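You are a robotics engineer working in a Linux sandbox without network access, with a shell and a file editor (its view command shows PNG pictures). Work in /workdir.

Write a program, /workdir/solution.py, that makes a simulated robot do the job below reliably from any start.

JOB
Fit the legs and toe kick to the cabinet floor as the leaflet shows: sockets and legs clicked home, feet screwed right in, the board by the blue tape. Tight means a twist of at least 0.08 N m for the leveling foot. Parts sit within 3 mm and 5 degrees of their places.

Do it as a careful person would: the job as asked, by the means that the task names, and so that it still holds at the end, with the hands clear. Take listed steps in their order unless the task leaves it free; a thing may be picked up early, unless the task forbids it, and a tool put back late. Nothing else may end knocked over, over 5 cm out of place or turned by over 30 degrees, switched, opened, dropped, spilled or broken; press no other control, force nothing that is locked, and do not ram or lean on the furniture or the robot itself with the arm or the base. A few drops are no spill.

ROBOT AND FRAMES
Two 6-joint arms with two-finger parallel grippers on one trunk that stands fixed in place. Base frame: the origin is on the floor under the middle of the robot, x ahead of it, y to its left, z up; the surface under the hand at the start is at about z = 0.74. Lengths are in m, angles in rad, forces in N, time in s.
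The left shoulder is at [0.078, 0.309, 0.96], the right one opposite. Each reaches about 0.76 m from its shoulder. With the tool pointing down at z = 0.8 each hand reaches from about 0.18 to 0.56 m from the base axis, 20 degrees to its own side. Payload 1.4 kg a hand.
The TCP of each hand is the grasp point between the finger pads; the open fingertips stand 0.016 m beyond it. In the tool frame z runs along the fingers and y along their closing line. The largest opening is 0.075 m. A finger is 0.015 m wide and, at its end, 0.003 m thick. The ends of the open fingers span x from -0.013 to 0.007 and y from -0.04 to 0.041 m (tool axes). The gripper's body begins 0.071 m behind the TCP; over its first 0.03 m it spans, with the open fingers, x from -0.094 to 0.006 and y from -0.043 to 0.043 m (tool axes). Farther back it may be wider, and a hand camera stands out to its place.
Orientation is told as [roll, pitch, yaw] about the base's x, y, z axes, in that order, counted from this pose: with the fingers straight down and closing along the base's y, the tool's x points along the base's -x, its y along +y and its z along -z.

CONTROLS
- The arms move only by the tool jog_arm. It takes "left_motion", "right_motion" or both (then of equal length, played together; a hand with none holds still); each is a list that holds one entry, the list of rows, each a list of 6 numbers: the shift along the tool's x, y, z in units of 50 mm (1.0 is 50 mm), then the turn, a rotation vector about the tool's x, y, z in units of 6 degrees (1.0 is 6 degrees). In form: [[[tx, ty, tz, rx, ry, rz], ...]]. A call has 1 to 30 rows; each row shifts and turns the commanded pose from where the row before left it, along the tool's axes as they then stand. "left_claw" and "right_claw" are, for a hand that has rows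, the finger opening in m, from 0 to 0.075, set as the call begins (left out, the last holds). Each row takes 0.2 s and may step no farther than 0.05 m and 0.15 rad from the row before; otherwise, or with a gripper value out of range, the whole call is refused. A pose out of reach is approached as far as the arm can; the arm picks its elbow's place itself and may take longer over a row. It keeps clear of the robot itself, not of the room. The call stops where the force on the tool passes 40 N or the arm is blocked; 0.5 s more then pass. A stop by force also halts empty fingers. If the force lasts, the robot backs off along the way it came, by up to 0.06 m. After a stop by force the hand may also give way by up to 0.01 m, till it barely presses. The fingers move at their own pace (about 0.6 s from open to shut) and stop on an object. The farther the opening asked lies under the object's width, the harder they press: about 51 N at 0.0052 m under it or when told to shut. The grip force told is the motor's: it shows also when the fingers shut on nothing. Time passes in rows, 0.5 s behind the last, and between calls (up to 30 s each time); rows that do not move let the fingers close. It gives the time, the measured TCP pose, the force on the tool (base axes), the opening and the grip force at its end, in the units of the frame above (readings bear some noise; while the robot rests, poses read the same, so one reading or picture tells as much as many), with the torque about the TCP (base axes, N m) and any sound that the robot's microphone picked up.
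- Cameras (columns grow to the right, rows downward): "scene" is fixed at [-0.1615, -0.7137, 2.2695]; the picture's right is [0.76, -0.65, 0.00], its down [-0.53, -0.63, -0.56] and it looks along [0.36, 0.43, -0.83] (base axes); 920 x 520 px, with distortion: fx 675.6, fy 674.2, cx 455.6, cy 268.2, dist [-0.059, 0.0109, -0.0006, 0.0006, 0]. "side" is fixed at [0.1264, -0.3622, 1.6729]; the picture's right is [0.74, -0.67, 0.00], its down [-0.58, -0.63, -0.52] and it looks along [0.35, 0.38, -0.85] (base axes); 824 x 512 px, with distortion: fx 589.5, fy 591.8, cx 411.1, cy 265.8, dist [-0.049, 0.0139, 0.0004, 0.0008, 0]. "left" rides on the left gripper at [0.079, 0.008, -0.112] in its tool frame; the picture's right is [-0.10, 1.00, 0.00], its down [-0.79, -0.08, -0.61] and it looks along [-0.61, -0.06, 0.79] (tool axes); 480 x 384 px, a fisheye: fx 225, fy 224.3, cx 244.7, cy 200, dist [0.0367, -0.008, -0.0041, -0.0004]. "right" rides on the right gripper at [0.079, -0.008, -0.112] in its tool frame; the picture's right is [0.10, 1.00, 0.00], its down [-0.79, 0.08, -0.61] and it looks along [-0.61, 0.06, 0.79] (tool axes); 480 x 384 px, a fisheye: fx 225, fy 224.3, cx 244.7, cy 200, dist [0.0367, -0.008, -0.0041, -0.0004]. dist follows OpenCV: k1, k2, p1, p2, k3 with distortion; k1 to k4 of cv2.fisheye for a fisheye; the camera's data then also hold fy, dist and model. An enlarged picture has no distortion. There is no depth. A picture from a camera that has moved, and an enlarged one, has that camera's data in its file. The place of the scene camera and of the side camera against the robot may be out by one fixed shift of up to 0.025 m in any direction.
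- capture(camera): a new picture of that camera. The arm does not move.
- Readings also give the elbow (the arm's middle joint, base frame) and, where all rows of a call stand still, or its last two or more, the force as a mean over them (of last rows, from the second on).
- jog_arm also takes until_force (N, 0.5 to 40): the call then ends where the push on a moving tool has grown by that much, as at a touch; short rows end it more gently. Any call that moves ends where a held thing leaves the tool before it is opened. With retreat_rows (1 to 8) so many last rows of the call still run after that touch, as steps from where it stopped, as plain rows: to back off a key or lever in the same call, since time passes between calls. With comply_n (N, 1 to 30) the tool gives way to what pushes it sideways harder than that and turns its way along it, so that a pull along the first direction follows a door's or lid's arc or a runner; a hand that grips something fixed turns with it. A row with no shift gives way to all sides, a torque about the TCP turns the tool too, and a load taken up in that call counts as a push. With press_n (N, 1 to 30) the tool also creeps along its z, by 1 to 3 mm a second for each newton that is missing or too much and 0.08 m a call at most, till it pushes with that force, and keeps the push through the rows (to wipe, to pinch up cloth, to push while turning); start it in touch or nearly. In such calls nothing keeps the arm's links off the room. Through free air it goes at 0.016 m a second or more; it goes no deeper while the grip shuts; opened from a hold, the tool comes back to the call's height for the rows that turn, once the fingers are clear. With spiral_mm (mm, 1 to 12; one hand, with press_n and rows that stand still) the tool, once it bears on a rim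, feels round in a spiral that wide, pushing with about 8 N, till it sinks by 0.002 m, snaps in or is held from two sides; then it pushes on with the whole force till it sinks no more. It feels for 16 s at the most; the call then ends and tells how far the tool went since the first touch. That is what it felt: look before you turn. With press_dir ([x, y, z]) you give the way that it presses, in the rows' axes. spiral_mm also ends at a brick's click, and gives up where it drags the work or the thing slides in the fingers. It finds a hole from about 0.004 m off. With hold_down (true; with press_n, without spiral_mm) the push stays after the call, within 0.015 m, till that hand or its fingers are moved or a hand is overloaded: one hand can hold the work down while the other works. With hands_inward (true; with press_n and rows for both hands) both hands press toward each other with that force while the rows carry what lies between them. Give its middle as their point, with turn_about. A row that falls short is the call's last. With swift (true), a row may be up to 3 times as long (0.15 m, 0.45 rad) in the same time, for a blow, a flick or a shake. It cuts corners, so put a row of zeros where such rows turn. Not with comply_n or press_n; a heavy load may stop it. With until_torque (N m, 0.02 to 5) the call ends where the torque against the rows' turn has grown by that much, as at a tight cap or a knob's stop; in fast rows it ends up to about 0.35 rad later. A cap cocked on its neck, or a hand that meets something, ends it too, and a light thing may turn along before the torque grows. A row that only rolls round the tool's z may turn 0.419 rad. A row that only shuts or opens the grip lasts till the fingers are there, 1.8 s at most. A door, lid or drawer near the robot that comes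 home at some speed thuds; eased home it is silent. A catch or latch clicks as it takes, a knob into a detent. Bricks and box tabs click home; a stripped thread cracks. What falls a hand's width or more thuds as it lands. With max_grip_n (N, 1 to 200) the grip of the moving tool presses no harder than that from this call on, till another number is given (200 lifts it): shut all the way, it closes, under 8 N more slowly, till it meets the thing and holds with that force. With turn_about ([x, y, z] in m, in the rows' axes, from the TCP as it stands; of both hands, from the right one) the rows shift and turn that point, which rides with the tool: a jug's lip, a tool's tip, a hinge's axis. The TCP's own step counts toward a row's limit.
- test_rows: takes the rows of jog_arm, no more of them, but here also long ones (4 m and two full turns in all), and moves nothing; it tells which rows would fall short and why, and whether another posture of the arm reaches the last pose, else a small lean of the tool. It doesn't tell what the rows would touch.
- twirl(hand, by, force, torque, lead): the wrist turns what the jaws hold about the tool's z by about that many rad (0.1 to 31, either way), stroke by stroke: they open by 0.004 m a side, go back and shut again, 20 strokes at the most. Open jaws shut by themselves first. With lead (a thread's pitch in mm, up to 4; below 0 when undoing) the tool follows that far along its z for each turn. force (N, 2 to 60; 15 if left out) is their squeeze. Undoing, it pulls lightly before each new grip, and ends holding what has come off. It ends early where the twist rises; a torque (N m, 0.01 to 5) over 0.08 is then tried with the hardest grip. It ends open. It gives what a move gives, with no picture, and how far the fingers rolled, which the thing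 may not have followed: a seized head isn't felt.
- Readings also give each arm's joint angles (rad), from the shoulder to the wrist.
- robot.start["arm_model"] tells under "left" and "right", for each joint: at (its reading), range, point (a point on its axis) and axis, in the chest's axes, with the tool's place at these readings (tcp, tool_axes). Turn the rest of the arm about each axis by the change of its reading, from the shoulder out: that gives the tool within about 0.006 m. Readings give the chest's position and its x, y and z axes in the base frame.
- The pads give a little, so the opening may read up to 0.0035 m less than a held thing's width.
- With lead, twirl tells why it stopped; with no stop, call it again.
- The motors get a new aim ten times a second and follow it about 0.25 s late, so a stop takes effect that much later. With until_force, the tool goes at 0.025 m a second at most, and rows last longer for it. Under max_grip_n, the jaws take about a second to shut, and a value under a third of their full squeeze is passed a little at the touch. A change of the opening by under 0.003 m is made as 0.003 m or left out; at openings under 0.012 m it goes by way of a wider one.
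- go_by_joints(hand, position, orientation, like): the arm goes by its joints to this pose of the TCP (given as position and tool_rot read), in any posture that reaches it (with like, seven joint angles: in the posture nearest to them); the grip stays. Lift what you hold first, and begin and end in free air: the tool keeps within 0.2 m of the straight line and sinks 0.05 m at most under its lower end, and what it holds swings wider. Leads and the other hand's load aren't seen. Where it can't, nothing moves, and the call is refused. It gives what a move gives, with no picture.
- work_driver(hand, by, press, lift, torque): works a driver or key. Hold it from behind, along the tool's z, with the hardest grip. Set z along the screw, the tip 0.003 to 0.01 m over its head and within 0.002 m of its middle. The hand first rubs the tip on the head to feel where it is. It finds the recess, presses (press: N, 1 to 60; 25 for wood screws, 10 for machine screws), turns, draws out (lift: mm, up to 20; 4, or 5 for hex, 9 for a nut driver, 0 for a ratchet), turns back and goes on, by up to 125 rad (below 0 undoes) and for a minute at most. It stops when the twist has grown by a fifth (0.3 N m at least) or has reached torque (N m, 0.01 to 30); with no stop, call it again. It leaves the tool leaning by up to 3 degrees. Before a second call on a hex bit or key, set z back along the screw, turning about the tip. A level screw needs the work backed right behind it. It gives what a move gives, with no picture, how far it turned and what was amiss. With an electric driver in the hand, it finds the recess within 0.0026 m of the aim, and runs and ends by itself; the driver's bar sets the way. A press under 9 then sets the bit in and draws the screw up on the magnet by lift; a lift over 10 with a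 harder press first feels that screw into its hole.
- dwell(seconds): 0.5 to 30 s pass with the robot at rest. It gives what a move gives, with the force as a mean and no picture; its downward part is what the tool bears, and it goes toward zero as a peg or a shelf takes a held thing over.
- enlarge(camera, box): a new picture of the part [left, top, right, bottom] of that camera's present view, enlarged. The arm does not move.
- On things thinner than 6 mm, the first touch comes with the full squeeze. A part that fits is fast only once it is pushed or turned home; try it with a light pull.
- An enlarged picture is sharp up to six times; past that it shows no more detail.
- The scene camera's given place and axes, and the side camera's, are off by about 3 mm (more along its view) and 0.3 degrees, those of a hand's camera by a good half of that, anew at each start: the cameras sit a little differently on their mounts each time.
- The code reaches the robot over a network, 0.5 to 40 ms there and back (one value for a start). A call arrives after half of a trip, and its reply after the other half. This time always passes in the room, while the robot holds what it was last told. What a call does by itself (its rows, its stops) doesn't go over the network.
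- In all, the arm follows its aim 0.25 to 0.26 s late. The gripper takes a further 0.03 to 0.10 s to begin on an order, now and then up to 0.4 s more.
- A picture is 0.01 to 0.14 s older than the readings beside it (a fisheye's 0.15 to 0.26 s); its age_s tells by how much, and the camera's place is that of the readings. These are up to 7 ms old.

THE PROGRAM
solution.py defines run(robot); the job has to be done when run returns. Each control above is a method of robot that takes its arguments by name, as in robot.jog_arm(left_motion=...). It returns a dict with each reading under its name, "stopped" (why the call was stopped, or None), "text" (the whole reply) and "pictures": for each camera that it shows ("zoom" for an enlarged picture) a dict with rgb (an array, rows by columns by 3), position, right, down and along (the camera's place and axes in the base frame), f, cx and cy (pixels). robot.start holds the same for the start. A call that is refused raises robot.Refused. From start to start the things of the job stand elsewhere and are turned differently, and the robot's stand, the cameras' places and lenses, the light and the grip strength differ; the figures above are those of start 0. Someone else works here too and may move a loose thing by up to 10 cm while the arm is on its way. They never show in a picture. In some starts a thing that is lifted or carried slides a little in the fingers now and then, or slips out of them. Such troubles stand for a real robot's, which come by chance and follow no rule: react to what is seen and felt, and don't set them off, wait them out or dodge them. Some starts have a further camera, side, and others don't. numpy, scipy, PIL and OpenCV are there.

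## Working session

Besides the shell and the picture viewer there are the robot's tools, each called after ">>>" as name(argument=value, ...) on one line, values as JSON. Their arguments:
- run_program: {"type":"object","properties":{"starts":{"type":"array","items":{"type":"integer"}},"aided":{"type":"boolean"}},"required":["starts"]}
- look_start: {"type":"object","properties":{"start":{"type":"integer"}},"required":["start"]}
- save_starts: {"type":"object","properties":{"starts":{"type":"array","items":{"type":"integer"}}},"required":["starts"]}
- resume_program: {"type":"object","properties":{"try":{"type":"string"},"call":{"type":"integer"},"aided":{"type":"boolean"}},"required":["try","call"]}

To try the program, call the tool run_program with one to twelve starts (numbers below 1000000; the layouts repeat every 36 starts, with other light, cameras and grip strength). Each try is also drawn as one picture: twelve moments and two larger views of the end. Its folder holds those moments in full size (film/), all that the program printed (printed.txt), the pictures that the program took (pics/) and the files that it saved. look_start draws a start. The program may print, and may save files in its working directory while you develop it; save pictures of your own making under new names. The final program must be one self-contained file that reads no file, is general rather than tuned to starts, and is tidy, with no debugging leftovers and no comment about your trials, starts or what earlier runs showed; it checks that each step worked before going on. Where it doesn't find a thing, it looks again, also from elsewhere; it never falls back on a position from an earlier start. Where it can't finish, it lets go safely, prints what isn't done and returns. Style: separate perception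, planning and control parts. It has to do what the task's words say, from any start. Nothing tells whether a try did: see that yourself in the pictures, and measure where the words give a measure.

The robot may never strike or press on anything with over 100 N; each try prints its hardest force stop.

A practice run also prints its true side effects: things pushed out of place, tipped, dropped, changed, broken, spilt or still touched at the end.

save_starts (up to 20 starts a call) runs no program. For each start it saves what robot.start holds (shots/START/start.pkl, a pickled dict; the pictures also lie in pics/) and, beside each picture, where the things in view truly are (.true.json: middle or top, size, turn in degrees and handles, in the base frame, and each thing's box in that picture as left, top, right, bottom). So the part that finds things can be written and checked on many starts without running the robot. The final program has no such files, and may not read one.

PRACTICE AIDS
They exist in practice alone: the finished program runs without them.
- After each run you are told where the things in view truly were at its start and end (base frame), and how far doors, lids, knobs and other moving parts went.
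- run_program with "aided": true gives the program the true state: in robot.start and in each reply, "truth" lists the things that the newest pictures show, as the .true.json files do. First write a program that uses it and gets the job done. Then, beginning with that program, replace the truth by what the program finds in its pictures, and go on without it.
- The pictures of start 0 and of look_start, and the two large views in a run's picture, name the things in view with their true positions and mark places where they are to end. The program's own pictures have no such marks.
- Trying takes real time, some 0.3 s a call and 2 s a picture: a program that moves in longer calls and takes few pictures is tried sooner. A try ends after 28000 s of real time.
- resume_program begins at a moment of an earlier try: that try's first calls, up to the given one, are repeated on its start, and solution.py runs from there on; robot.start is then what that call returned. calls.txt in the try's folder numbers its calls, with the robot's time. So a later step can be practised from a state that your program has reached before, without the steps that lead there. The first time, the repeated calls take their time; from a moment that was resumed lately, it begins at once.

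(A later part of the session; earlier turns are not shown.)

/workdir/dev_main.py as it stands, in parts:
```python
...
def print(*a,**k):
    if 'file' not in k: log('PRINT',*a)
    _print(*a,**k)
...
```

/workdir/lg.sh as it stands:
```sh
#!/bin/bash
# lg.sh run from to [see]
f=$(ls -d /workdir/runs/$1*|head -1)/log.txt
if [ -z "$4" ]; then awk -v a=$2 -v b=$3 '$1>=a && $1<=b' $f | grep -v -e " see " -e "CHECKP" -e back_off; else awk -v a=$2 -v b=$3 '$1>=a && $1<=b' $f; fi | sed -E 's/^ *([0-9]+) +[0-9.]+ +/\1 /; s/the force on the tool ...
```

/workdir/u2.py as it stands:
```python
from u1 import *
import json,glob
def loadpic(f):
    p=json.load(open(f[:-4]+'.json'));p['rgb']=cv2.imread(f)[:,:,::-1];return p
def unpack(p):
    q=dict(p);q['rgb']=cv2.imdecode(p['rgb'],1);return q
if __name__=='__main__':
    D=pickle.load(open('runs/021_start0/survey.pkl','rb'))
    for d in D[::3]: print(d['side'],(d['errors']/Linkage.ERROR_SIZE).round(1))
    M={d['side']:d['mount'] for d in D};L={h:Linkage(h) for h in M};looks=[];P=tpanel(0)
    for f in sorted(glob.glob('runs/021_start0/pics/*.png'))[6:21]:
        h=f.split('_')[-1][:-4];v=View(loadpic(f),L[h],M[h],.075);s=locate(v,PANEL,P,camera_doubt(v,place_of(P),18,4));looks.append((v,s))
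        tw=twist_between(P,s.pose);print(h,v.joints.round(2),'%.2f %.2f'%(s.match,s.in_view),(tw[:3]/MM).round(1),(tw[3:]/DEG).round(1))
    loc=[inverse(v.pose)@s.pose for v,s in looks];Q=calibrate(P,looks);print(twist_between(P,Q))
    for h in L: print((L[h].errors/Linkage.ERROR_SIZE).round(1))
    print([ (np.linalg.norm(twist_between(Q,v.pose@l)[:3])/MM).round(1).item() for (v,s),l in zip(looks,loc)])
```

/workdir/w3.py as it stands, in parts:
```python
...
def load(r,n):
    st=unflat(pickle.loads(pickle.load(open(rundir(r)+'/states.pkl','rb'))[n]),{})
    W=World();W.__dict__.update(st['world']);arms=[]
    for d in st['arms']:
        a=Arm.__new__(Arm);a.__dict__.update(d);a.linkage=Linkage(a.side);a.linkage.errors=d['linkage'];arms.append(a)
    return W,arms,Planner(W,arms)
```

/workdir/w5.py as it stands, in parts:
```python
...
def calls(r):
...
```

```bash
cd /workdir && sed -n '/^class Shape/,/^class Linkage/p' src/a_base.py
```

```text
class Shape:
    """A kind of thing: its solids, the edges that a camera sees on it and how it may come to rest.

    Each tint weighs the logarithms of red, green and blue so that the thing stands out from some
    background. A flat shape is seen by its marks alone, which have the thing on their left.
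    """

    def __init__(self, name, solids, tints=(0, 0, 0), marks=(), spacing=3.0, flat=False, tilts=(0,)):
        self.name, self.solids, self.flat = name, solids, flat
        self.tints, self.tilts, self.spacing = np.array(tints, np.float32, ndmin=2), np.array(tilts) * DEG, spacing
        self.edges = np.vstack(list(marks) + ([] if flat else [solid.edges(spacing) for solid in solids]))
        self.corners = np.vstack([solid.corners() for solid in solids])
        self.middle = (self.corners.min(0) + self.corners.max(0)) / 2
        self.radius = np.linalg.norm(self.corners - self.middle, axis=1).max()
        self.round = all(solid.round for solid in solids)
        if solids[0].round:
            self.middle = self.middle * UP

    def distance(self, points):
        return np.minimum.reduce([solid.distance(points) for solid in self.solids])

    def entry(self, eye, rays, shrink=0.0):
        return np.minimum.reduce([solid.entry(eye, rays, shrink) for solid in self.solids])

    def contrast(self, change):
        """How well a change of the colours' logarithms suits a step from the background onto this shape."""
        return (change @ self.tints.T).max(-1)

    def resting(self, spot, support, tilt=0.0, yaw=0.0):
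        """The pose in which it rests on a level support, with its middle over the spot."""
        pose = turn("z", yaw) @ turn("y", tilt)
        return shift(*(spot[:2] - apply(pose, self.middle)[:2]), support - apply(pose, self.corners)[:, 2].min()) @ pose


# Holes in the panel's frame: x along its length, y toward the blue tape, z up from its top face.
HOLES = {"left tape-side": (-155, 78), "right tape-side": (155, 78), "left plain": (-155, -78), "right plain": (155, -78)}
CLIP_HOLES = [name for name, (_, y) in HOLES.items() if y > 0]
DARK = [(-0.4, -0.4, -0.4), (-1.2, -0.3, 0.7)]

PANEL = Shape("cabinet floor", [Solid((-205, 205), (-135, 135), (-18, 0))], (0.6, 0, 1.4), flat=True, marks=[
    rectangle((-205, 205), (-135, 135), 5), reverse(rectangle((-100, 100), (75, 97), 5)),
    *[reverse(circle(7.2, 0, 14, hole)) for hole in HOLES.values()]])
SOCKET = Shape("socket", [cylinder(21, 18, 42.8), cylinder(27, 13.8, 18), cylinder(7, 0.7, 13.8)], DARK,
               [circle(16.4, 42.4, 30)], tilts=(0, 32, 103, 180))
LEG = Shape("leg", [cylinder(16, 0.8, 79.2)], DARK, [circle(11.3, 79.2, 24)], tilts=(0, 90))  # its upper end is the open one
LEG_FLIPPED = shift(0, 0, 80 * MM) @ turn("x", np.pi)
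FOOT = Shape("foot", [cylinder(25.3, 25, 37.8), cylinder(10.9, 0.8, 25)], [(-3, 0, 3), (-3, -1.5, 3)],
             [circle(15.7, 38, 30)], tilts=(0, 60, 180))
CLIP = Shape("clip", [cylinder(25.5, 0, 18)] + [Solid((-12, 12), y, (0, top)) for y, top in [
    ((27.2, 48.5), 4), ((27.2, 31.2), 24), ((44.5, 48.5), 24), ((27.2, 28), 30.2), ((47.7, 48.5), 30.2)]],
    (4, -4, 0), [circle(21.5, 18, 40)], tilts=(0, 180))
CLIP_RING, CLIP_CHANNEL = Shape("ring", CLIP.solids[:1], CLIP.tints), Shape("channel", CLIP.solids[1:], CLIP.tints)
BOARD = Shape("board", [Solid((-205, 205), (-6, 6), (0, 88))], (1, -2.6, 0), spacing=6)
LEAFLET = Shape("leaflet", [Solid((-215, 215), (-25, 305), (-110, 6))], (0.6, 0, 1.4), [rectangle((-210, 210), (0, 297), 6)], 6, flat=True)
LEAFLET_LEAN = shift(0, 0, 18 * MM) @ turn("x", 61 * DEG)
RACK = Shape("rack", [Solid((-19, 19), (-175, 175), (0, 15))], spacing=99)
ROBOT_BEAM = Shape("robot", [Solid((-100, 155), (-420, 420), (770, 865)), Solid((-100, 40), (-60, 60), (770, 1600))], spacing=999)

# Height of each part's origin over the panel when it is home, and how deep it goes into what takes it.
HOME_HEIGHT = {SOCKET: -13 * MM, CLIP: 5 * MM, LEG: 5 * MM, FOOT: 61 * MM, BOARD: 9 * MM}
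DEPTH = {SOCKET: 13 * MM, CLIP: 25 * MM, LEG: 25 * MM, FOOT: 24 * MM, BOARD: 27 * MM}
PLACES = {SOCKET: list(HOLES), CLIP: CLIP_HOLES, LEG: list(HOLES), FOOT: list(HOLES), BOARD: [None]}  # in the leaflet's order
CLICKING = (SOCKET, LEG)
RECEIVER = {CLIP: SOCKET, LEG: SOCKET, FOOT: LEG}
TIPS = {BOARD: np.array([(-0.155, 0, 0), (0.155, 0, 0)])}  # the points that go in first, where that is not the origin
RACK_SPAN = 536 * MM  # between the two strips in which sockets and feet are laid out
CHANNEL = 37.8 * MM  # from the middle of a clip's ring to the middle of its channel
CLIP_LEAD = 3 * DEG  # a clip is set this far anticlockwise of its home, since tightening the foot takes it along
THREAD_LENGTH, THREAD_PITCH = 9 * MM, 3 * MM
FOOT_WIDTH, FOOT_GRIP = 50.5 * MM, 31.5 * MM  # of the rim by which a foot is turned, and its height on the foot


@dataclass(eq=False)
class Thing:
    shape: Shape
    pose: np.ndarray
    ends_known: bool = True  # false for a leg that may lie the other way round

    @property
    def middle(self):
        return apply(self.pose, self.shape.middle)


class World:
    """What the robot believes to be where."""

    def __init__(self):
        self.panel = None
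        self.loose = []
        self.fitted = {}  # (shape, hole) -> Thing; the board has no hole
        self.last_seen = None  # where a part that has gone astray was last seen
        self.turned = dict.fromkeys(HOLES, 0.0)  # how far each foot has been turned
        self.tight = set()  # the holes whose feet are tight
        self.screwed = set()  # those at which, besides, any clip stands right
        self.fixtures = [Thing(ROBOT_BEAM, np.eye(4))]
        self.ground = TABLE_Z + 0.09  # the hands stay over this height until the table has been looked over

    def things(self, without=()):
        every = self.fixtures + self.loose + list(self.fitted.values()) + ([self.panel] if self.panel else [])
        return [thing for thing in every if thing not in without]

    @contextmanager
    def hands_over(self, height):
        """Keep the hands that far over the table, on which things may stand unknown."""
        ground, self.ground = self.ground, max(self.ground, TABLE_Z + height)
        try:
            yield
        finally:
            self.ground = ground

    def lose(self, thing):
        """Strike a thing off, to be looked for again."""
        self.loose = [other for other in self.loose if other is not thing]
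        self.last_seen = thing.middle

    def unfit(self, shape, hole):
        """Note that a part is not home, though it should still be at its place."""
        self.loose.append(self.fitted.pop((shape, hole)))

    def at_hand(self, shape):
        return [thing for thing in self.loose if thing.shape is shape]

    def missing(self, shape):
        """How many parts of a shape are not accounted for."""
        return len(PLACES[shape]) - sum(thing.shape is shape for thing in self.things())

    def home(self, shape, hole):
        """The pose in which a part is to end."""
        x, y = np.array(HOLES[hole]) * MM if hole else (0.0, HOLES[CLIP_HOLES[0]][1] * MM + CHANNEL)
        return self.panel.pose @ shift(x, y, HOME_HEIGHT[shape])

    def move_panel(self, pose):
        for thing in self.fitted.values():
            thing.pose = pose @ inverse(self.panel.pose) @ thing.pose
        self.panel.pose = pose

    def support(self, spot):
        """Height of the surface under a spot."""
        local = apply(inverse(level(self.panel.pose, PANEL_Z)), np.r_[spot[:2], PANEL_Z])
        return PANEL_Z if PANEL.distance(local) < 1e-6 else TABLE_Z


# The hand in its tool frame, in millimetres: a finger's outline as x, z and thickness, and the body.
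FINGER = np.array([(-6, 16, 3), (7, 16, 3), (7, -10, 8), (-28, -10, 8), (-50, -35, 19), (7, -50, 26), (-70, -47, 26),
                   (-95, -55, 26), (-95, -72, 26), (7, -72, 26)]) * MM
HAND_BODY = Solid((-95, 9), (-50, 50), (-125, -66))
FINGER_BALLS = np.array([(-4.5, 14.5, 1.5), (5.5, 14.5, 1.5), (4.5, 5, 2.5), (-12, 5, 2.5), (3.5, -7, 3.5), (-21, -7, 3.5),
                         (1, -20, 6), (-14, -20, 6), (-29, -20, 6), (-3, -36, 10), (-21, -36, 10), (-38, -36, 10),
                         (-5, -55, 12), (-27, -55, 12), (-50, -55, 12), (-70, -58, 11), (-87, -62, 8)]) * MM
BODY_BALLS = np.array([(x, y, -78, 14) for x in (-6, -31, -56, -81) for y in (-31, 0, 31)] + [
    (-44, 0, -110, 34), (-44, 0, -140, 34), (-44, 0, -170, 42), (-84, 0, -101, 16), (10, 0, -126, 12), (35, 0, -126, 12),
    (60, 0, -126, 12), (88, 4, -123, 16), (88, -4, -123, 16)]) * MM
HAND = Shape("hand", [HAND_BODY, Solid((-40, 9), (-18, 18), (-66, 16)), Solid((-85, 105), (-30, 30), (-170, -100))], spacing=99)
LINK = Shape("link", [Solid((-42, 42), (-42, 42), (-42, 42))], spacing=99)
WIDEST = 0.075
FINGERTIP = np.array([0, 0, 16]) * MM


def hand_balls(opening):
    """Rows of x, y, z and radius that fill out the hand."""
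    x, z, radius = FINGER_BALLS.T
    return np.vstack([np.c_[x, side * (opening / 2 + radius), z, radius] for side in (-1, 1)] + [BODY_BALLS])


class Linkage:
```

```bash
cd /workdir && for d in runs/031*; do echo "== $d"; awk '/ take /{t=$4" "$5" "$7" "$8} /seat 0\.[1-9]/{print $1, t, "|", $0}' $d/log.txt | sed -E 's/ +/ /g; s/@[^/]*\//\//; s/\| [0-9]+ [0-9.]+ seat/|/' | cut -c1-130; done
```

```text
== runs/031_start0
98 left socket/1 c1.5 | 0.15 True [-0.2 -0.9 -1.1][-0.0 1.3 0.0] T[-6.6 1.2 -2.8] t0/1
127 left socket/0 c0.3 | 0.15 True [-0.7 0.4 -0.2][-0.1 0.0 -0.0] T[-6.3 -1.0 0.8] t3/0
226 right clip/0 c2.8 | 0.15 True [0.0 0.3 0.2][-0.6 4.0 -1.0] T[4.6 -2.1 -0.9] t4/4
== runs/031_start21
238 left socket/0 c0.8 | 0.4 True [-4.2 -0.5 -2.3][0.1 1.1 -0.0] T[-47.7 17.5 2.0] t1/3
241 left socket/0 c0.8 | 0.4 True [7.9 -0.2 4.9][0.0 1.6 -0.0] T[-44.3 16.4 -4.6] t2/3
244 left socket/0 c0.8 | 0.4 True [-2.9 0.0 -2.3][0.1 -0.1 -0.0] T[-64.1 20.1 -6.4] t2/1
261 left socket/0 c0.8 | 0.4 True [1.1 0.1 0.4][0.1 0.3 -0.0] T[-53.6 20.3 -6.2] t2/0
264 left socket/0 c0.8 | 0.4 True [-1.3 0.2 -1.0][0.0 -0.1 -0.0] T[-66.2 21.6 -7.3] t1/2
302 left socket/1 c1.9 | 0.15 True [1.6 0.9 -0.4][-0.1 0.3 0.0] T[-29.3 14.1 -0.5] t1/0
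382 left socket/32 c1.7 | 0.15 True [1.2 -1.2 -0.6][0.1 1.7 -0.2] T[-18.4 18.5 -6.0] t2/2
384 left socket/32 c1.7 | 0.4 True [-2.0 -0.2 -1.2][-0.0 1.0 0.0] T[-15.9 16.3 -4.2] t1/3
387 left socket/32 c1.7 | 0.4 True [2.0 -0.1 0.7][0.1 -0.3 -0.1] T[-15.1 16.9 -3.9] t2/1
474 right clip/0 c9.0 | 0.2 True [-0.9 -1.0 0.0][0.1 -0.0 -0.3] T[-14.4 -5.2 -1.6] t1/0
494 left clip/1 c2.1 | 0.15 True [-0.2 1.3 -0.0][-0.2 0.1 -0.7] T[-19.7 13.9 -2.1] t1/0
502 left clip/1 c2.1 | 0.4 True [0.6 0.4 0.8][0.0 0.2 0.5] T[-31.5 16.9 -4.1] t0/1
523 left clip/1 c2.1 | 0.2 True [0.6 -0.7 -1.2][-0.0 -10.4 0.4] T[-7.6 5.2 -0.3] t11/11
== runs/031_start23
130 left socket/1 c0.3 | 0.15 True [-0.1 1.0 0.5][-0.1 2.8 0.1] T[-5.2 10.5 0.5] t0/3
162 left socket/32 c0.8 | 0.15 True [0.7 1.3 -0.6][0.1 -2.0 0.0] T[3.2 6.9 -2.4] t2/2
309 left clip/1 c3.9 | 0.15 True [-0.4 -0.9 0.4][0.1 0.0 0.3] T[6.3 9.4 -1.1] t1/0
343 left leg/91 c6.9 | 0.12 True [0.9 -0.1 0.5][0.1 -1.9 -0.1] T[1.5 10.6 -3.4] t2/2
491 left leg/90 c8.5 | 0.12 True [-1.9 0.2 2.7][0.1 4.4 0.3] T[-8.0 9.3 -2.0] t0/5
639 left leg/91 c9.8 | 0.12 True [0.5 0.9 -0.2][-0.0 -0.0 -0.0] T[0.9 7.2 -2.8] t0/1
== runs/031_start25
168 left socket/1 c0.2 | 0.15 True [1.3 -0.1 0.5][0.1 2.8 -0.1] T[17.0 -1.7 -0.8] t1/3
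234 left socket/1 c0.2 | 0.15 True [1.0 0.2 0.1][0.1 0.2 -0.0] T[19.1 -0.5 -1.2] t1/0
297 right clip/0 c2.0 | 0.15 True [-1.2 0.4 0.1][0.1 0.9 -0.1] T[29.7 -5.6 -1.2] t0/1
325 right clip/0 c7.4 | 0.2 True [1.6 -1.4 0.2][0.1 -0.0 -0.4] T[17.4 -14.1 -1.0] t1/0
345 left clip/1 c1.1 | 0.15 True [-1.7 0.3 -0.0][-0.2 0.4 -0.3] T[31.9 -3.4 -1.0] t1/0
383 left leg/2 c0.0 | 0.12 True [1.2 0.6 0.9][-0.3 0.6 0.1] T[18.3 -2.3 -1.4] t0/0
536 left leg/90 c5.9 | 0.12 True [1.1 2.5 -0.1][-0.3 -1.1 0.3] T[21.4 -3.7 -3.7] t0/1
542 left leg/90 c5.9 | 0.4 True [-0.4 -0.6 0.5][0.3 -1.7 -0.1] T[21.2 -4.4 -3.2] t1/2
567 left leg/90 c6.1 | 0.12 True [-0.6 1.1 -0.1][-0.1 -0.6 -0.3] T[18.3 -2.8 -1.4] t1/1
597 left leg/90 c14.2 | 0.2 True [-0.0 2.5 -0.6][0.0 0.2 -0.0] T[19.6 -4.9 -2.3] t89/90
616 right leg/90 c5.0 | 0.12 True [-0.7 -1.5 -0.7][0.1 0.0 -0.1] T[19.6 -2.4 -3.9] t2/1
653 left foot/0 c0.1 | 0.15 True [0.8 -0.0 -0.2][0.1 -0.1 0.0] T[16.6 -3.4 -4.2] t1/0
1143 right foot/0 c0.9 | 0.15 True [-2.3 -0.3 3.3][-0.0 9.6 0.1] T[17.9 -2.8 0.4] t1/10
1610 left foot/2 c6.2 | 0.4 True [0.7 -0.5 0.2][-0.4 0.2 -0.1] T[22.2 -0.5 -1.9] t0/0
== runs/031_start27
95 left socket/32 c2.4 | 0.15 True [-0.8 0.6 0.0][-0.0 1.7 0.0] T[-0.6 1.4 -4.0] t2/2
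164 left socket/0 c1.0 | 0.15 True [-0.3 1.3 0.1][0.0 0.0 -0.0] T[-0.0 2.7 -2.2] t1/0
297 right clip/1 c7.9 | 0.2 True [-0.2 1.1 -0.3][0.0 -0.2 0.1] T[1.4 -12.7 -2.2] t1/1
315 left clip/0 c1.4 | 0.15 True [0.3 -1.6 -0.3][0.2 0.0 0.3] T[12.0 1.0 0.5] t1/0
345 left leg/90 c6.9 | 0.4 True [-0.3 0.8 0.8][-0.2 -1.3 0.2] T[1.6 3.2 -4.5] t3/1
403 left leg/90 c4.8 | 0.4 True [-1.2 -0.5 1.8][-0.3 -1.2 0.2] T[-1.2 1.2 -2.4] t1/1
473 left leg/90 c12.9 | 0.2 True [-1.6 1.1 0.1][0.0 0.1 0.0] T[-0.3 -0.3 -1.1] t91/90
491 right leg/90 c4.5 | 0.12 True [0.6 1.6 -1.3][-0.2 -0.0 0.2] T[0.6 -2.7 -6.8] t1/1
== runs/031_start5
110 left socket/0 c1.5 | 0.15 True [3.0 -0.9 5.1][0.0 -1.5 -0.0] T[-0.3 -8.6 -3.9] t1/2
118 left socket/0 c1.5 | 0.4 True [-0.9 0.5 1.2][-0.3 0.1 0.1] T[-2.4 -8.7 -3.6] t1/1
139 left socket/0 c0.3 | 0.15 True [-1.1 -0.9 -0.1][-0.0 2.8 0.0] T[6.2 -10.4 0.0] t1/3
163 left socket/1 c0.2 | 0.15 True [-0.9 -0.8 0.1][-0.1 2.8 0.0] T[1.3 -4.3 -2.7] t1/3
309 left clip/1 c0.7 | 0.15 True [-0.5 -1.4 -0.2][0.4 0.4 0.3] T[18.6 -12.4 -1.2] t1/0
364 left leg/90 c6.9 | 0.12 True [-0.4 1.0 -0.3][-0.0 0.6 -0.0] T[3.3 -10.3 -3.0] t1/1
391 left leg/90 c6.8 | 0.12 True [-1.6 0.0 -0.4][0.0 -0.6 0.1] T[7.3 -11.6 -0.8] t1/1
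394 left leg/90 c6.8 | 0.4 True [0.9 -0.3 -0.4][-0.1 2.2 -0.1] T[9.5 -12.2 -1.6] t1/2
435 left leg/90 c7.2 | 0.4 True [-0.4 -0.8 0.2][0.0 -1.5 -0.0] T[2.0 -4.7 -5.0] t4/1
458 left leg/90 c13.2 | 0.2 True [-1.3 -0.5 -0.5][0.1 0.0 -0.2] T[6.5 -8.4 -1.0] t90/90
475 left leg/90 c4.6 | 0.12 True [1.8 0.7 0.6][-0.1 0.9 0.2] T[5.7 -10.0 -2.0] t1/1
488 left leg/90 c4.6 | 0.4 True [1.0 -0.4 -3.1][-1.0 11.5 -1.6] T[5.7 -9.4 -2.3] t10/10
```

```bash
cd /workdir && cat w0.py; python w0.py 031_start0 "[120,126,127,207,221,222]" 3 420; sed -n 270,276p runs/031_start0/calls.txt | cut -c1-250
```

```text
from u2 import *
import os
SHAPES={s.name:s for s in (CLIP_RING,CLIP_CHANNEL,PANEL,SOCKET,LEG,FOOT,CLIP,BOARD,LEAFLET,RACK,ROBOT_BEAM,HAND,LINK)}
def rundir(r): return glob.glob('/workdir/runs/%s*'%r)[0]
def pics(r): return sorted([f for f in glob.glob(rundir(r)+'/pics/*.png') if not os.path.basename(f).startswith('000_')],key=lambda f:int(os.path.basename(f).split('_')[0]))
def views(r): return pickle.load(open(rundir(r)+'/views.pkl','rb'))
def remake(r,d):
    L=Linkage(d['side']);L.errors=d['errors'];v=View(loadpic(pics(r)[d['pic']-1]),L,d['mount'],d['width'])
    return v,SHAPES[d['shape']],[Thing(SHAPES[n],p) for n,p in d['others']]
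def show(r,ks,n=3,name='a',size=400):
    V=views(r);ims=[]
    for k in ks:
        ds=[d for d in V if d['pic']==k]
        if ds:
            X=[(remake(r,d),d) for d in ds];v=X[0][0][0];im=draw(v,[(x[1],d['pose'],x[2]) for x,d in X],size/v.size[1])
        else: im=cv2.imread(pics(r)[k-1]);im=cv2.resize(im,None,fx=size/im.shape[0],fy=size/im.shape[0],interpolation=cv2.INTER_AREA)
        cv2.putText(im,str(k),(5,20),0,.7,(0,0,255),2);ims.append(im)
    sheet(ims,n,name)
if __name__=='__main__':
    import sys;show(sys.argv[1],eval(sys.argv[2]),*map(eval,sys.argv[3:4]),size=int(sys.argv[4]) if len(sys.argv)>4 else 400)
270 384.0 s enlarge
271 385.8 s jog_arm
272 387.9 s jog_arm
273 387.9 s enlarge
274 389.4 s jog_arm
275 390.1 s jog_arm
276 390.8 s jog_arm
```

View /workdir/v/a.png

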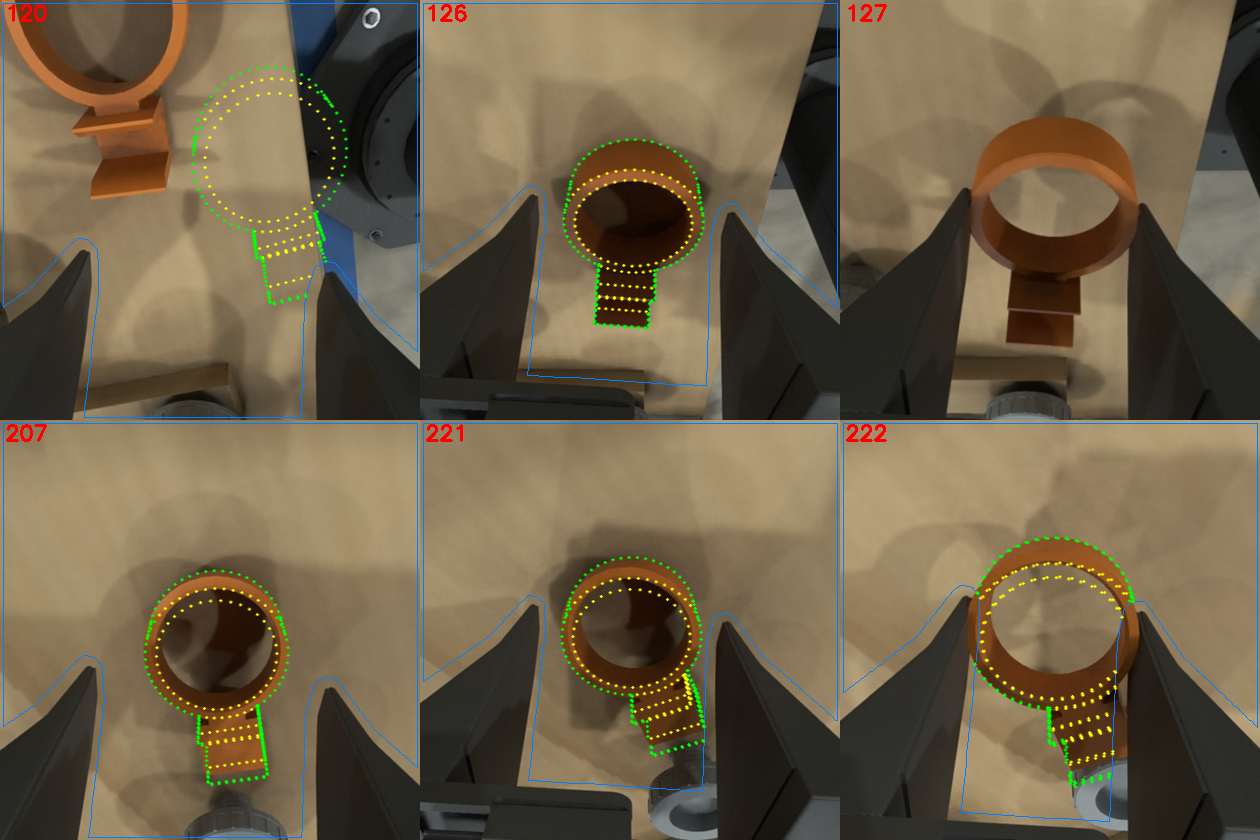

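```bash
cd /workdir && ./lg.sh 031_start23 360 385 1 | head -40; grep -n "take\|Setback\|rake" runs/031_start23/log.txt | sed -E 's/^[0-9]+: *([0-9]+) +[0-9.]+ +/\1 /' | cut -c1-110 | tail -22; python - <<'E'
import pickle,numpy as np
np.set_printoptions(precision=3,suppress=True,linewidth=200)
C=pickle.load(open('/workdir/runs/031_start23/calls.pkl','rb'))
for n,side,aim,k,r,who in C:
    if 368<=n<=374: print(n,who,aim[:3,3],len(k[side+'_motion'][0]),r[side+'_position'],r[side+'_tool_rot'],r[side+'_width'],r.get('heard'))
    if n==372: print(np.array(k[side+'_motion'][0])[:8])
E
```

```text
362 CHECKPOINT leg left tape-side
362 take left leg@[469.6 522.1 756.9]/90 c6.3 lean30 al60 final
364 see #157 leg m0.98 d0.84 v0.96 [-1.6 -3.4 1.0][-0.0 -0.1 1.0]
366 see #158 leg m0.97 d0.86 v0.88 [0.5 -0.8 0.4][-0.0 -0.0 -0.1]
368 see #159 leg m0.97 d0.87 v0.90 [0.3 -0.4 0.1][-0.0 0.0 -0.0]
368 close_in > [0.1 -0.7 0.6][-0.0 -0.2 0.2]
369 grip > w 30.2
371 seat 0.0 True [-0.0 -0.3 -0.7][-0.2 0.4 -0.2] T[-9.9 6.1 -4.1] t90/90
371 insert left left tape-side 0.5000
372 ! 6 (left hand): the held thing left the tool; the commanded p | None 
372 PRINT Setback: the left arm did not get through (stopped in row 6 (left hand): the held thing left the tool; the commanded pose is now the measure
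372 back_off left
374 back_off right
375 ! | thud [[-0.6, 0.1, 0.0]]
376 check_panel
378 see #161 panel m0.99 d0.99 v0.81 [-2.6 1.5 -0.2][-0.1 0.1 -0.2]
378 check_panel > [438.8 147.5 757.8]-95.9
378 CHECKPOINT leg left tape-side
378 find_missing
216 take right clip@[422.7 -225.4 757.7]/0 c2.2 lean20 al20 final
219 PRINT Setback: a clip lies otherwise than it seemed.
226 take right clip@[364.9 -250.3 754.9]/0 c7.7 lean20 al20 final
262 take right clip@[688.6 -191.6 759.6]/1 c10.1 lean36 al36 stage[348.0 109.7 758.0]
264 PRINT Setback: a clip is not where it was.
276 take right clip@[687.2 -191.6 754.3]/1 c13.9 lean35 al36 stage[414.9 100.3 758.0]
296 take left clip@[413.0 103.6 772.0]/1 c3.9 lean1 al0 final
330 take left leg@[343.1 522.0 757.4]/91 c6.9 lean27 al64 final
362 take left leg@[469.6 522.1 756.9]/90 c6.3 lean30 al60 final
372 PRINT Setback: the left arm did not get through (stopped in row 6 (left hand): the held thing left the too
481 take left leg@[581.7 494.7 757.4]/90 c8.5 lean35 al55 final
515 rake leg@[771.0 482.5 758.2]/91 left
626 take left leg@[706.4 473.8 757.7]/91 c9.8 lean43 al50 final
747 PRINT Setback: no leg is at hand.
848 PRINT Setback: no leg is at hand.
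944 PRINT Setback: no leg is at hand.
1043 PRINT Setback: no leg is at hand.
1147 PRINT Setback: no leg is at hand.
1215 take right leg@[544.6 -457.7 749.2]/91 c26.5 lean14 al105 stage[464.8 47.5 773.9]
1218 PRINT Setback: a leg is not where it was.
1321 PRINT Setback: no leg is at hand.
1417 PRINT Setback: no leg is at hand.
369 grip [0.434 0.514 0.758] 5 [0.4326, 0.5151, 0.7594] [-0.03, -0.51, 0.267] 0.0302 None
370 glide [0.434 0.514 0.758] 6 [0.4321, 0.5143, 0.7869] [-0.031, -0.504, 0.267] 0.0302 None
372 travel [0.434 0.514 0.788] 30 [0.4253, 0.4615, 0.855] [0.115, -0.293, -0.004] 0.0 None
[[-0.274  0.007 -0.457 -0.062  0.084  0.059]
 [-0.282 -0.017 -0.52   0.    -0.     0.   ]
 [-0.148 -0.112 -0.402 -0.029  0.163  0.19 ]
 [ 0.167 -0.372  0.053 -0.135  0.707  0.871]
 [ 0.134 -0.352  0.021 -0.147  0.672  0.896]
 [ 0.104 -0.33  -0.008 -0.161  0.64   0.917]
 [ 0.076 -0.307 -0.036 -0.178  0.61   0.934]
 [ 0.052 -0.284 -0.061 -0.196  0.583  0.948]]
373 glide [0.425 0.462 0.855] 1 [0.4263, 0.4618, 0.8558] [0.112, -0.298, 0.0] 0.0 None
374 glide [0.427 0.461 0.856] 1 [0.4266, 0.4615, 0.856] [0.11, -0.299, 0.0] 0.0 None
```

View /workdir/runs/031_start23/film.png

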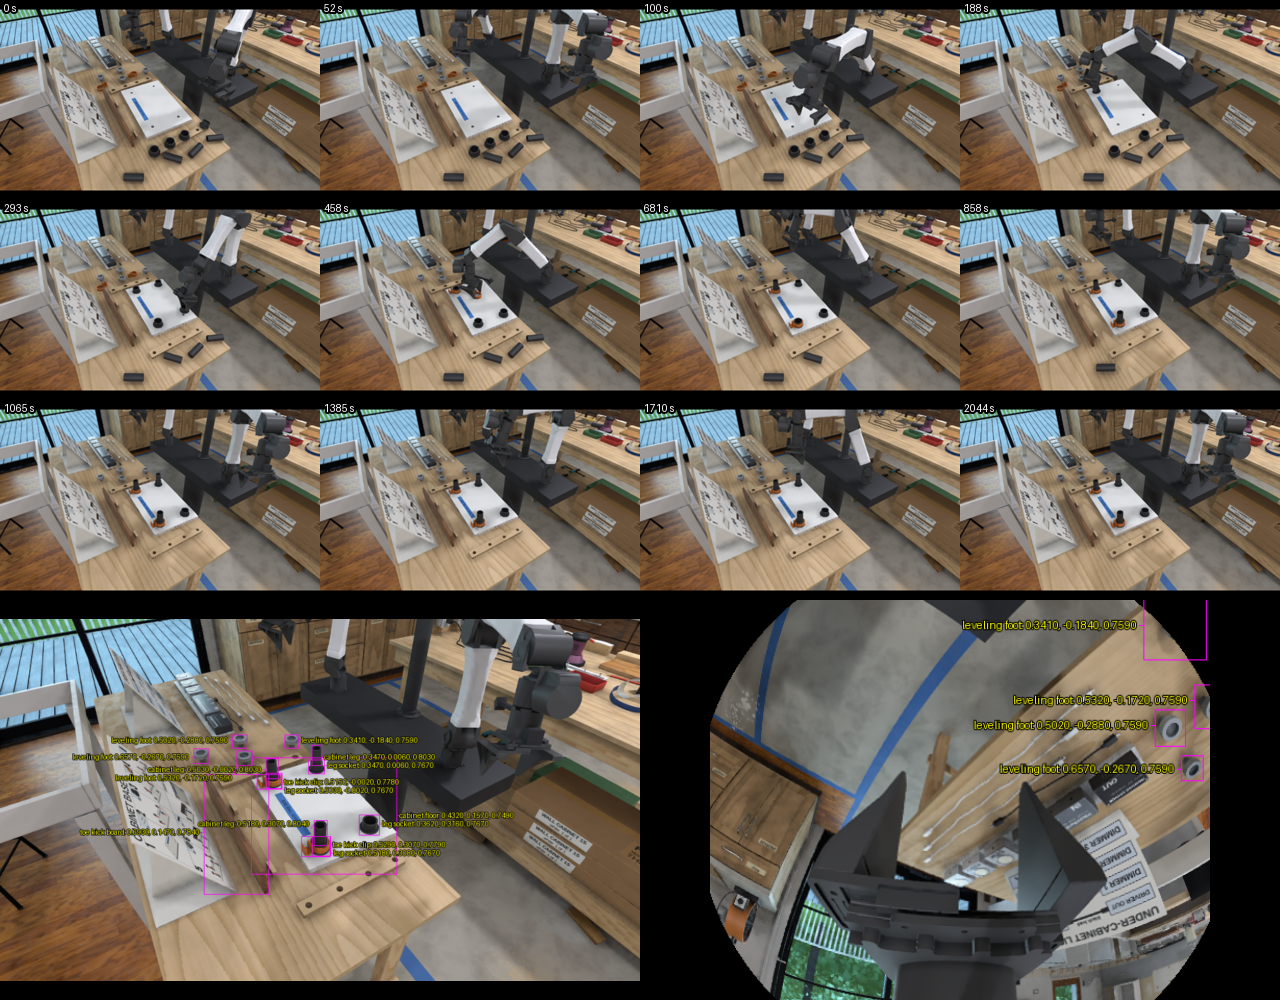

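```bash
cd /workdir && for d in runs/031*; do echo "$d $(stat -c %y $d/log.txt | cut -c12-19) pics $(ls $d/pics/*.png | wc -l) first $(stat -c %y $(ls $d/pics/*.png | head -6 | tail -1) | cut -c12-19)"; done; ./lg.sh 031_start5 462 620 | head -90
```

```text
runs/031_start0 17:10:11 pics 239 first 00:00:00
runs/031_start21 17:32:19 pics 961 first 00:00:00
runs/031_start23 17:40:01 pics 912 first 00:00:00
runs/031_start25 17:54:17 pics 965 first 00:00:00
runs/031_start27 17:34:48 pics 466 first 00:00:00
runs/031_start5 17:17:01 pics 229 first 00:00:00
466 take left leg@[405.0 186.8 774.2]/90 c4.6 lean40 al50 final
470 close_in > [-0.1 -1.0 -0.8][-0.2 0.2 0.2]
471 grip > w 30.6
473 seat 0.0 True [-0.3 -0.5 -0.4][-0.0 0.3 0.1] T[7.2 -7.0 -1.8] t90/90
473 insert left left plain 0.5000
475 seat 0.12 True [1.8 0.7 0.6][-0.1 0.9 0.2] T[5.7 -10.0 -2.0] t1/1
478 gauge > [-4.1 -3.0 40.0][0.0 0.9 -0.0] rl0.0 T:l(2 -2 84 t0 y-74) s(-1 1 9 t0 y-19)
481 gauge > [-0.3 0.0 32.3][-0.2 -0.0 -0.0] rl0.0 T:l(-1 1 76 t1 y-74) s(-1 1 9 t0 y-19)
482 go > 15.3/0N d 9.1 off[8.0 0.2 0.1][0.2 -1.9 0.0] F[-8. 0. 14.] T[0.05 0.4 0.02]
483 go > 9.1/5N wig d 7.4 off[3.0 -0.4 0.0][0.0 -0.9 -0.2] F[3. 0. 1.] T[ 0.03 -0.15 0.04]
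484 go > 7.4/5N d 6.9 off[2.2 -0.5 0.0][0.0 -0.6 -0.2] F[2. -0. 1.] T[-0.01 -0.06 0.01]
485 go > 16.3/0N d 10.1 off[7.9 -0.1 0.1][0.3 -1.9 -0.1] F[-1. 1. 2.] T[-0.03 0.01 0. ]
486 go > -1.7/0N d -1.8 off[1.7 0.8 0.0][0.4 -0.6 -0.1] F[-0. 0. -2.] T[ 0.03 -0.01 -0.01]
488 seat 0.4 True [1.0 -0.4 -3.1][-1.0 11.5 -1.6] T[5.7 -9.4 -2.3] t10/10
488 gauge > [-9.9 -0.4 35.6][-1.8 10.8 -0.0] rl0.0 T:l(-1 -2 78 t10 y-72) s(-1 1 9 t0 y-19)
491 gauge > [0.2 -1.4 30.3][-0.5 0.3 -0.0] rl0.0 T:l(-0 1 73 t1 y-72) s(-1 1 9 t0 y-19)
494 gauge > [-0.0 0.7 28.7][-0.3 0.4 -0.0] rl0.1 T:l(-1 -0 72 t1 y-72) s(-1 1 9 t0 y-19)
495 go > 11.8/0N d 11.5 off[-0.4 -0.5 -0.0][-0.0 -0.0 -0.1] F[-1. 0. 2.] T[ 0.01 0.02 -0.03]
496 !force 
496 go > 29.8/0N d 25.4 off[1.7 -0.7 0.0][-0.1 -0.7 -0.2] F[1. -0. -2.] T[-0.01 -0.07 0.02]
497 go > 25.4/5N d 24.5 off[-2.0 -1.1 -0.0][-0.2 0.5 -0.6] F[4. -1. -0.] T[ 0.01 -0.23 -0.01]
498 go > 24.5/10N d 26.4 off[-5.4 -2.4 -0.0][-0.1 1.2 -0.7] F[2. 0. 6.] T[-0.01 -0.19 0.01]
499 go > 26.4/15N d 28.3 off[-6.1 -1.8 -0.0][-0.1 1.7 -0.8] F[-2. -0. 15.] T[-0.03 -0.04 0. ]
500 go > 28.3/20N d 28.7 off[-6.2 -2.0 -0.0][-0.1 1.6 -0.8] F[-3. 0. 17.] T[0.03 0.05 0. ]
501 go > 28.7/25N d 27.9 off[-5.4 -2.1 -0.0][-0.1 1.4 -0.8] F[-3. -0. 17.] T[0.01 0.04 0. ]
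502 go > 27.9/30N d 27.2 off[-4.6 -2.2 -0.0][-0.1 1.3 -0.8] F[-2. -0. 16.] T[ 0.01 0. -0.01]
503 go > 27.2/32N d 26.9 off[-4.2 -2.3 -0.0][-0.1 1.2 -0.8] F[-2. -0. 16.] T[0. 0. 0.]
504 go > 26.9/32N d 26.9 off[-4.2 -2.3 -0.0][-0.1 1.2 -0.8] F[-3. 0. 16.] T[-0.02 0.01 0.02]
507 go > -101.7/12N wig d -100.7 off[-5.2 5.2 -0.0][1.5 0.8 0.6] F[1. 0. -1.] T[ 0. 0. -0.02]
508 go > -100.7/12N d -99.1 off[-5.0 4.6 -0.0][1.6 0.9 0.5] F[0. 0. 1.] T[ 0.01 -0.05 0.04]
509 go > -99.1/5N d -141.7 off[9.3 2.3 0.1][-0.0 -7.6 0.5] F[-1. 0. 1.] T[-0.04 0.04 0.01]
510 go > -141.7/10N d -150.5 off[-8.9 4.2 -0.1][0.9 -2.1 0.4] F[-0. 0. -2.] T[ 0.01 -0.04 -0.03]
511 go > -150.5/15N d -127.5 off[-23.2 7.8 -0.2][2.0 4.4 0.4] F[1. -0. -2.] T[-0.01 -0.01 -0.02]
512 go > -127.5/20N d -74.8 off[-35.3 9.3 -0.3][3.0 11.4 0.3] F[-0. 1. 1.] T[0. 0.03 0.03]
513 go > -74.8/25N d -5.5 off[-39.4 10.7 -0.3][3.9 16.4 0.4] F[-1. -1. 3.] T[-0.01 0.03 0.01]
514 go > -5.5/30N d 16.4 off[-28.0 9.7 -0.2][4.0 15.7 0.6] F[2. -0. 3.] T[-0.03 -0.15 0. ]
515 go > 16.4/35N d 34.8 off[-17.7 11.4 -0.1][4.4 16.3 1.3] F[5. -1. 36.] T[0.15 1.66 0.01]
516 !force on the tool passed its limit at 40 | None 
516 go > 34.8/35N d 26.1 off[-12.6 11.8 -0.1][3.9 16.3 2.2] F[-1. -0. 5.] T[-0.03 0.05 0.02]
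520 go > 31.5/12N wig d 29.5 off[1.9 -0.3 0.0][-0.1 -0.4 0.0] F[-1. 1. 3.] T[0.01 0.02 0.02]
521 go > 29.5/12N d 29.5 off[2.0 -0.3 0.0][-0.1 -0.4 0.0] F[-0. 1. 4.] T[0.01 0.03 0.04]
522 go > 29.5/5N d 30.7 off[0.9 -0.1 0.0][-0.0 -0.2 0.0] F[-0. -0. 3.] T[0.02 0.01 0.05]
523 go > 30.7/10N d 29.9 off[1.7 -0.3 0.0][-0.0 -0.3 0.0] F[-0. -0. 4.] T[0.03 0.02 0. ]
524 go > 29.9/15N d 29.0 off[2.5 -0.4 0.0][-0.1 -0.5 0.0] F[-1. 1. 4.] T[-0.02 0.05 0.02]
525 go > 29.0/20N d 28.2 off[3.3 -0.6 0.0][-0.1 -0.6 0.0] F[0. 1. 3.] T[0.01 0.05 0.02]
526 go > 28.2/25N d 27.3 off[4.1 -0.7 0.0][-0.1 -0.8 0.0] F[-0. 0. 4.] T[0.01 0.01 0.02]
527 go > 27.3/30N d 26.5 off[4.9 -0.8 0.0][-0.1 -1.0 0.0] F[0. -1. 4.] T[0.02 0. 0.06]
528 go > 26.5/35N d 25.7 off[5.7 -0.9 0.0][-0.2 -1.1 0.0] F[-1. -0. 3.] T[ 0.01 -0.01 0.02]
529 go > 25.7/38N d 25.1 off[6.2 -1.0 0.0][-0.2 -1.2 0.0] F[-0. -1. 4.] T[0.01 0.04 0.01]
530 go > 25.1/38N d 25.1 off[6.2 -1.0 0.0][-0.2 -1.2 0.0] F[-0. -0. 3.] T[-0.02 0.02 -0.01]
530 let_go left 0.0520
536 PRINT Setback: the leg did not go right home.
542 check_panel
544 check_panel > [452.5 131.5 760.1]-89.8
544 take left leg@[373.1 285.3 804.1]/0 c1.3 lean10 al10 final
545 PRINT Setback: the left arm fell short of its goal.
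552 check_panel
555 check_panel > [453.1 132.7 760.0]-89.8
555 take left leg@[373.1 285.3 804.1]/0 c0.6 lean10 al10 final
556 PRINT Setback: the left arm fell short of its goal.
563 check_panel
565 check_panel > [453.9 133.9 759.9]-89.8
565 take left leg@[373.1 285.3 804.1]/0 c1.8 lean10 al10 final
566 PRINT Setback: the left arm fell short of its goal.
573 check_panel
575 check_panel > [454.4 134.7 760.0]-89.8
575 take left leg@[373.1 285.3 804.1]/0 c2.0 lean0 al0 final
576 PRINT Setback: the left arm fell short of its goal.
583 check_panel
585 check_panel > [454.7 135.2 759.9]-89.8
585 take left leg@[373.1 285.3 804.1]/0 c2.7 lean0 al0 final
587 PRINT Setback: the left arm fell short of its goal.
594 check_panel
596 check_panel > [454.8 135.4 759.9]-89.8
596 take left leg@[373.1 285.3 804.1]/0 c4.1 lean0 al0 final
597 PRINT Setback: the left arm fell short of its goal.
604 check_panel
606 check_panel > [455.0 135.7 759.8]-89.9
606 take left leg@[373.1 285.3 804.1]/0 c5.6 lean0 al0 final
607 PRINT Setback: the left arm fell short of its goal.
615 PRINT Not done: the leg at the left plain hole.
615 PRINT Not done: the foot at the right tape-side hole.
615 PRINT Not done: the foot at the left tape-side hole.
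615 PRINT Not done: the foot at the right plain hole.
615 PRINT Not done: the foot at the left plain hole.
615 PRINT Not done: the board.
```

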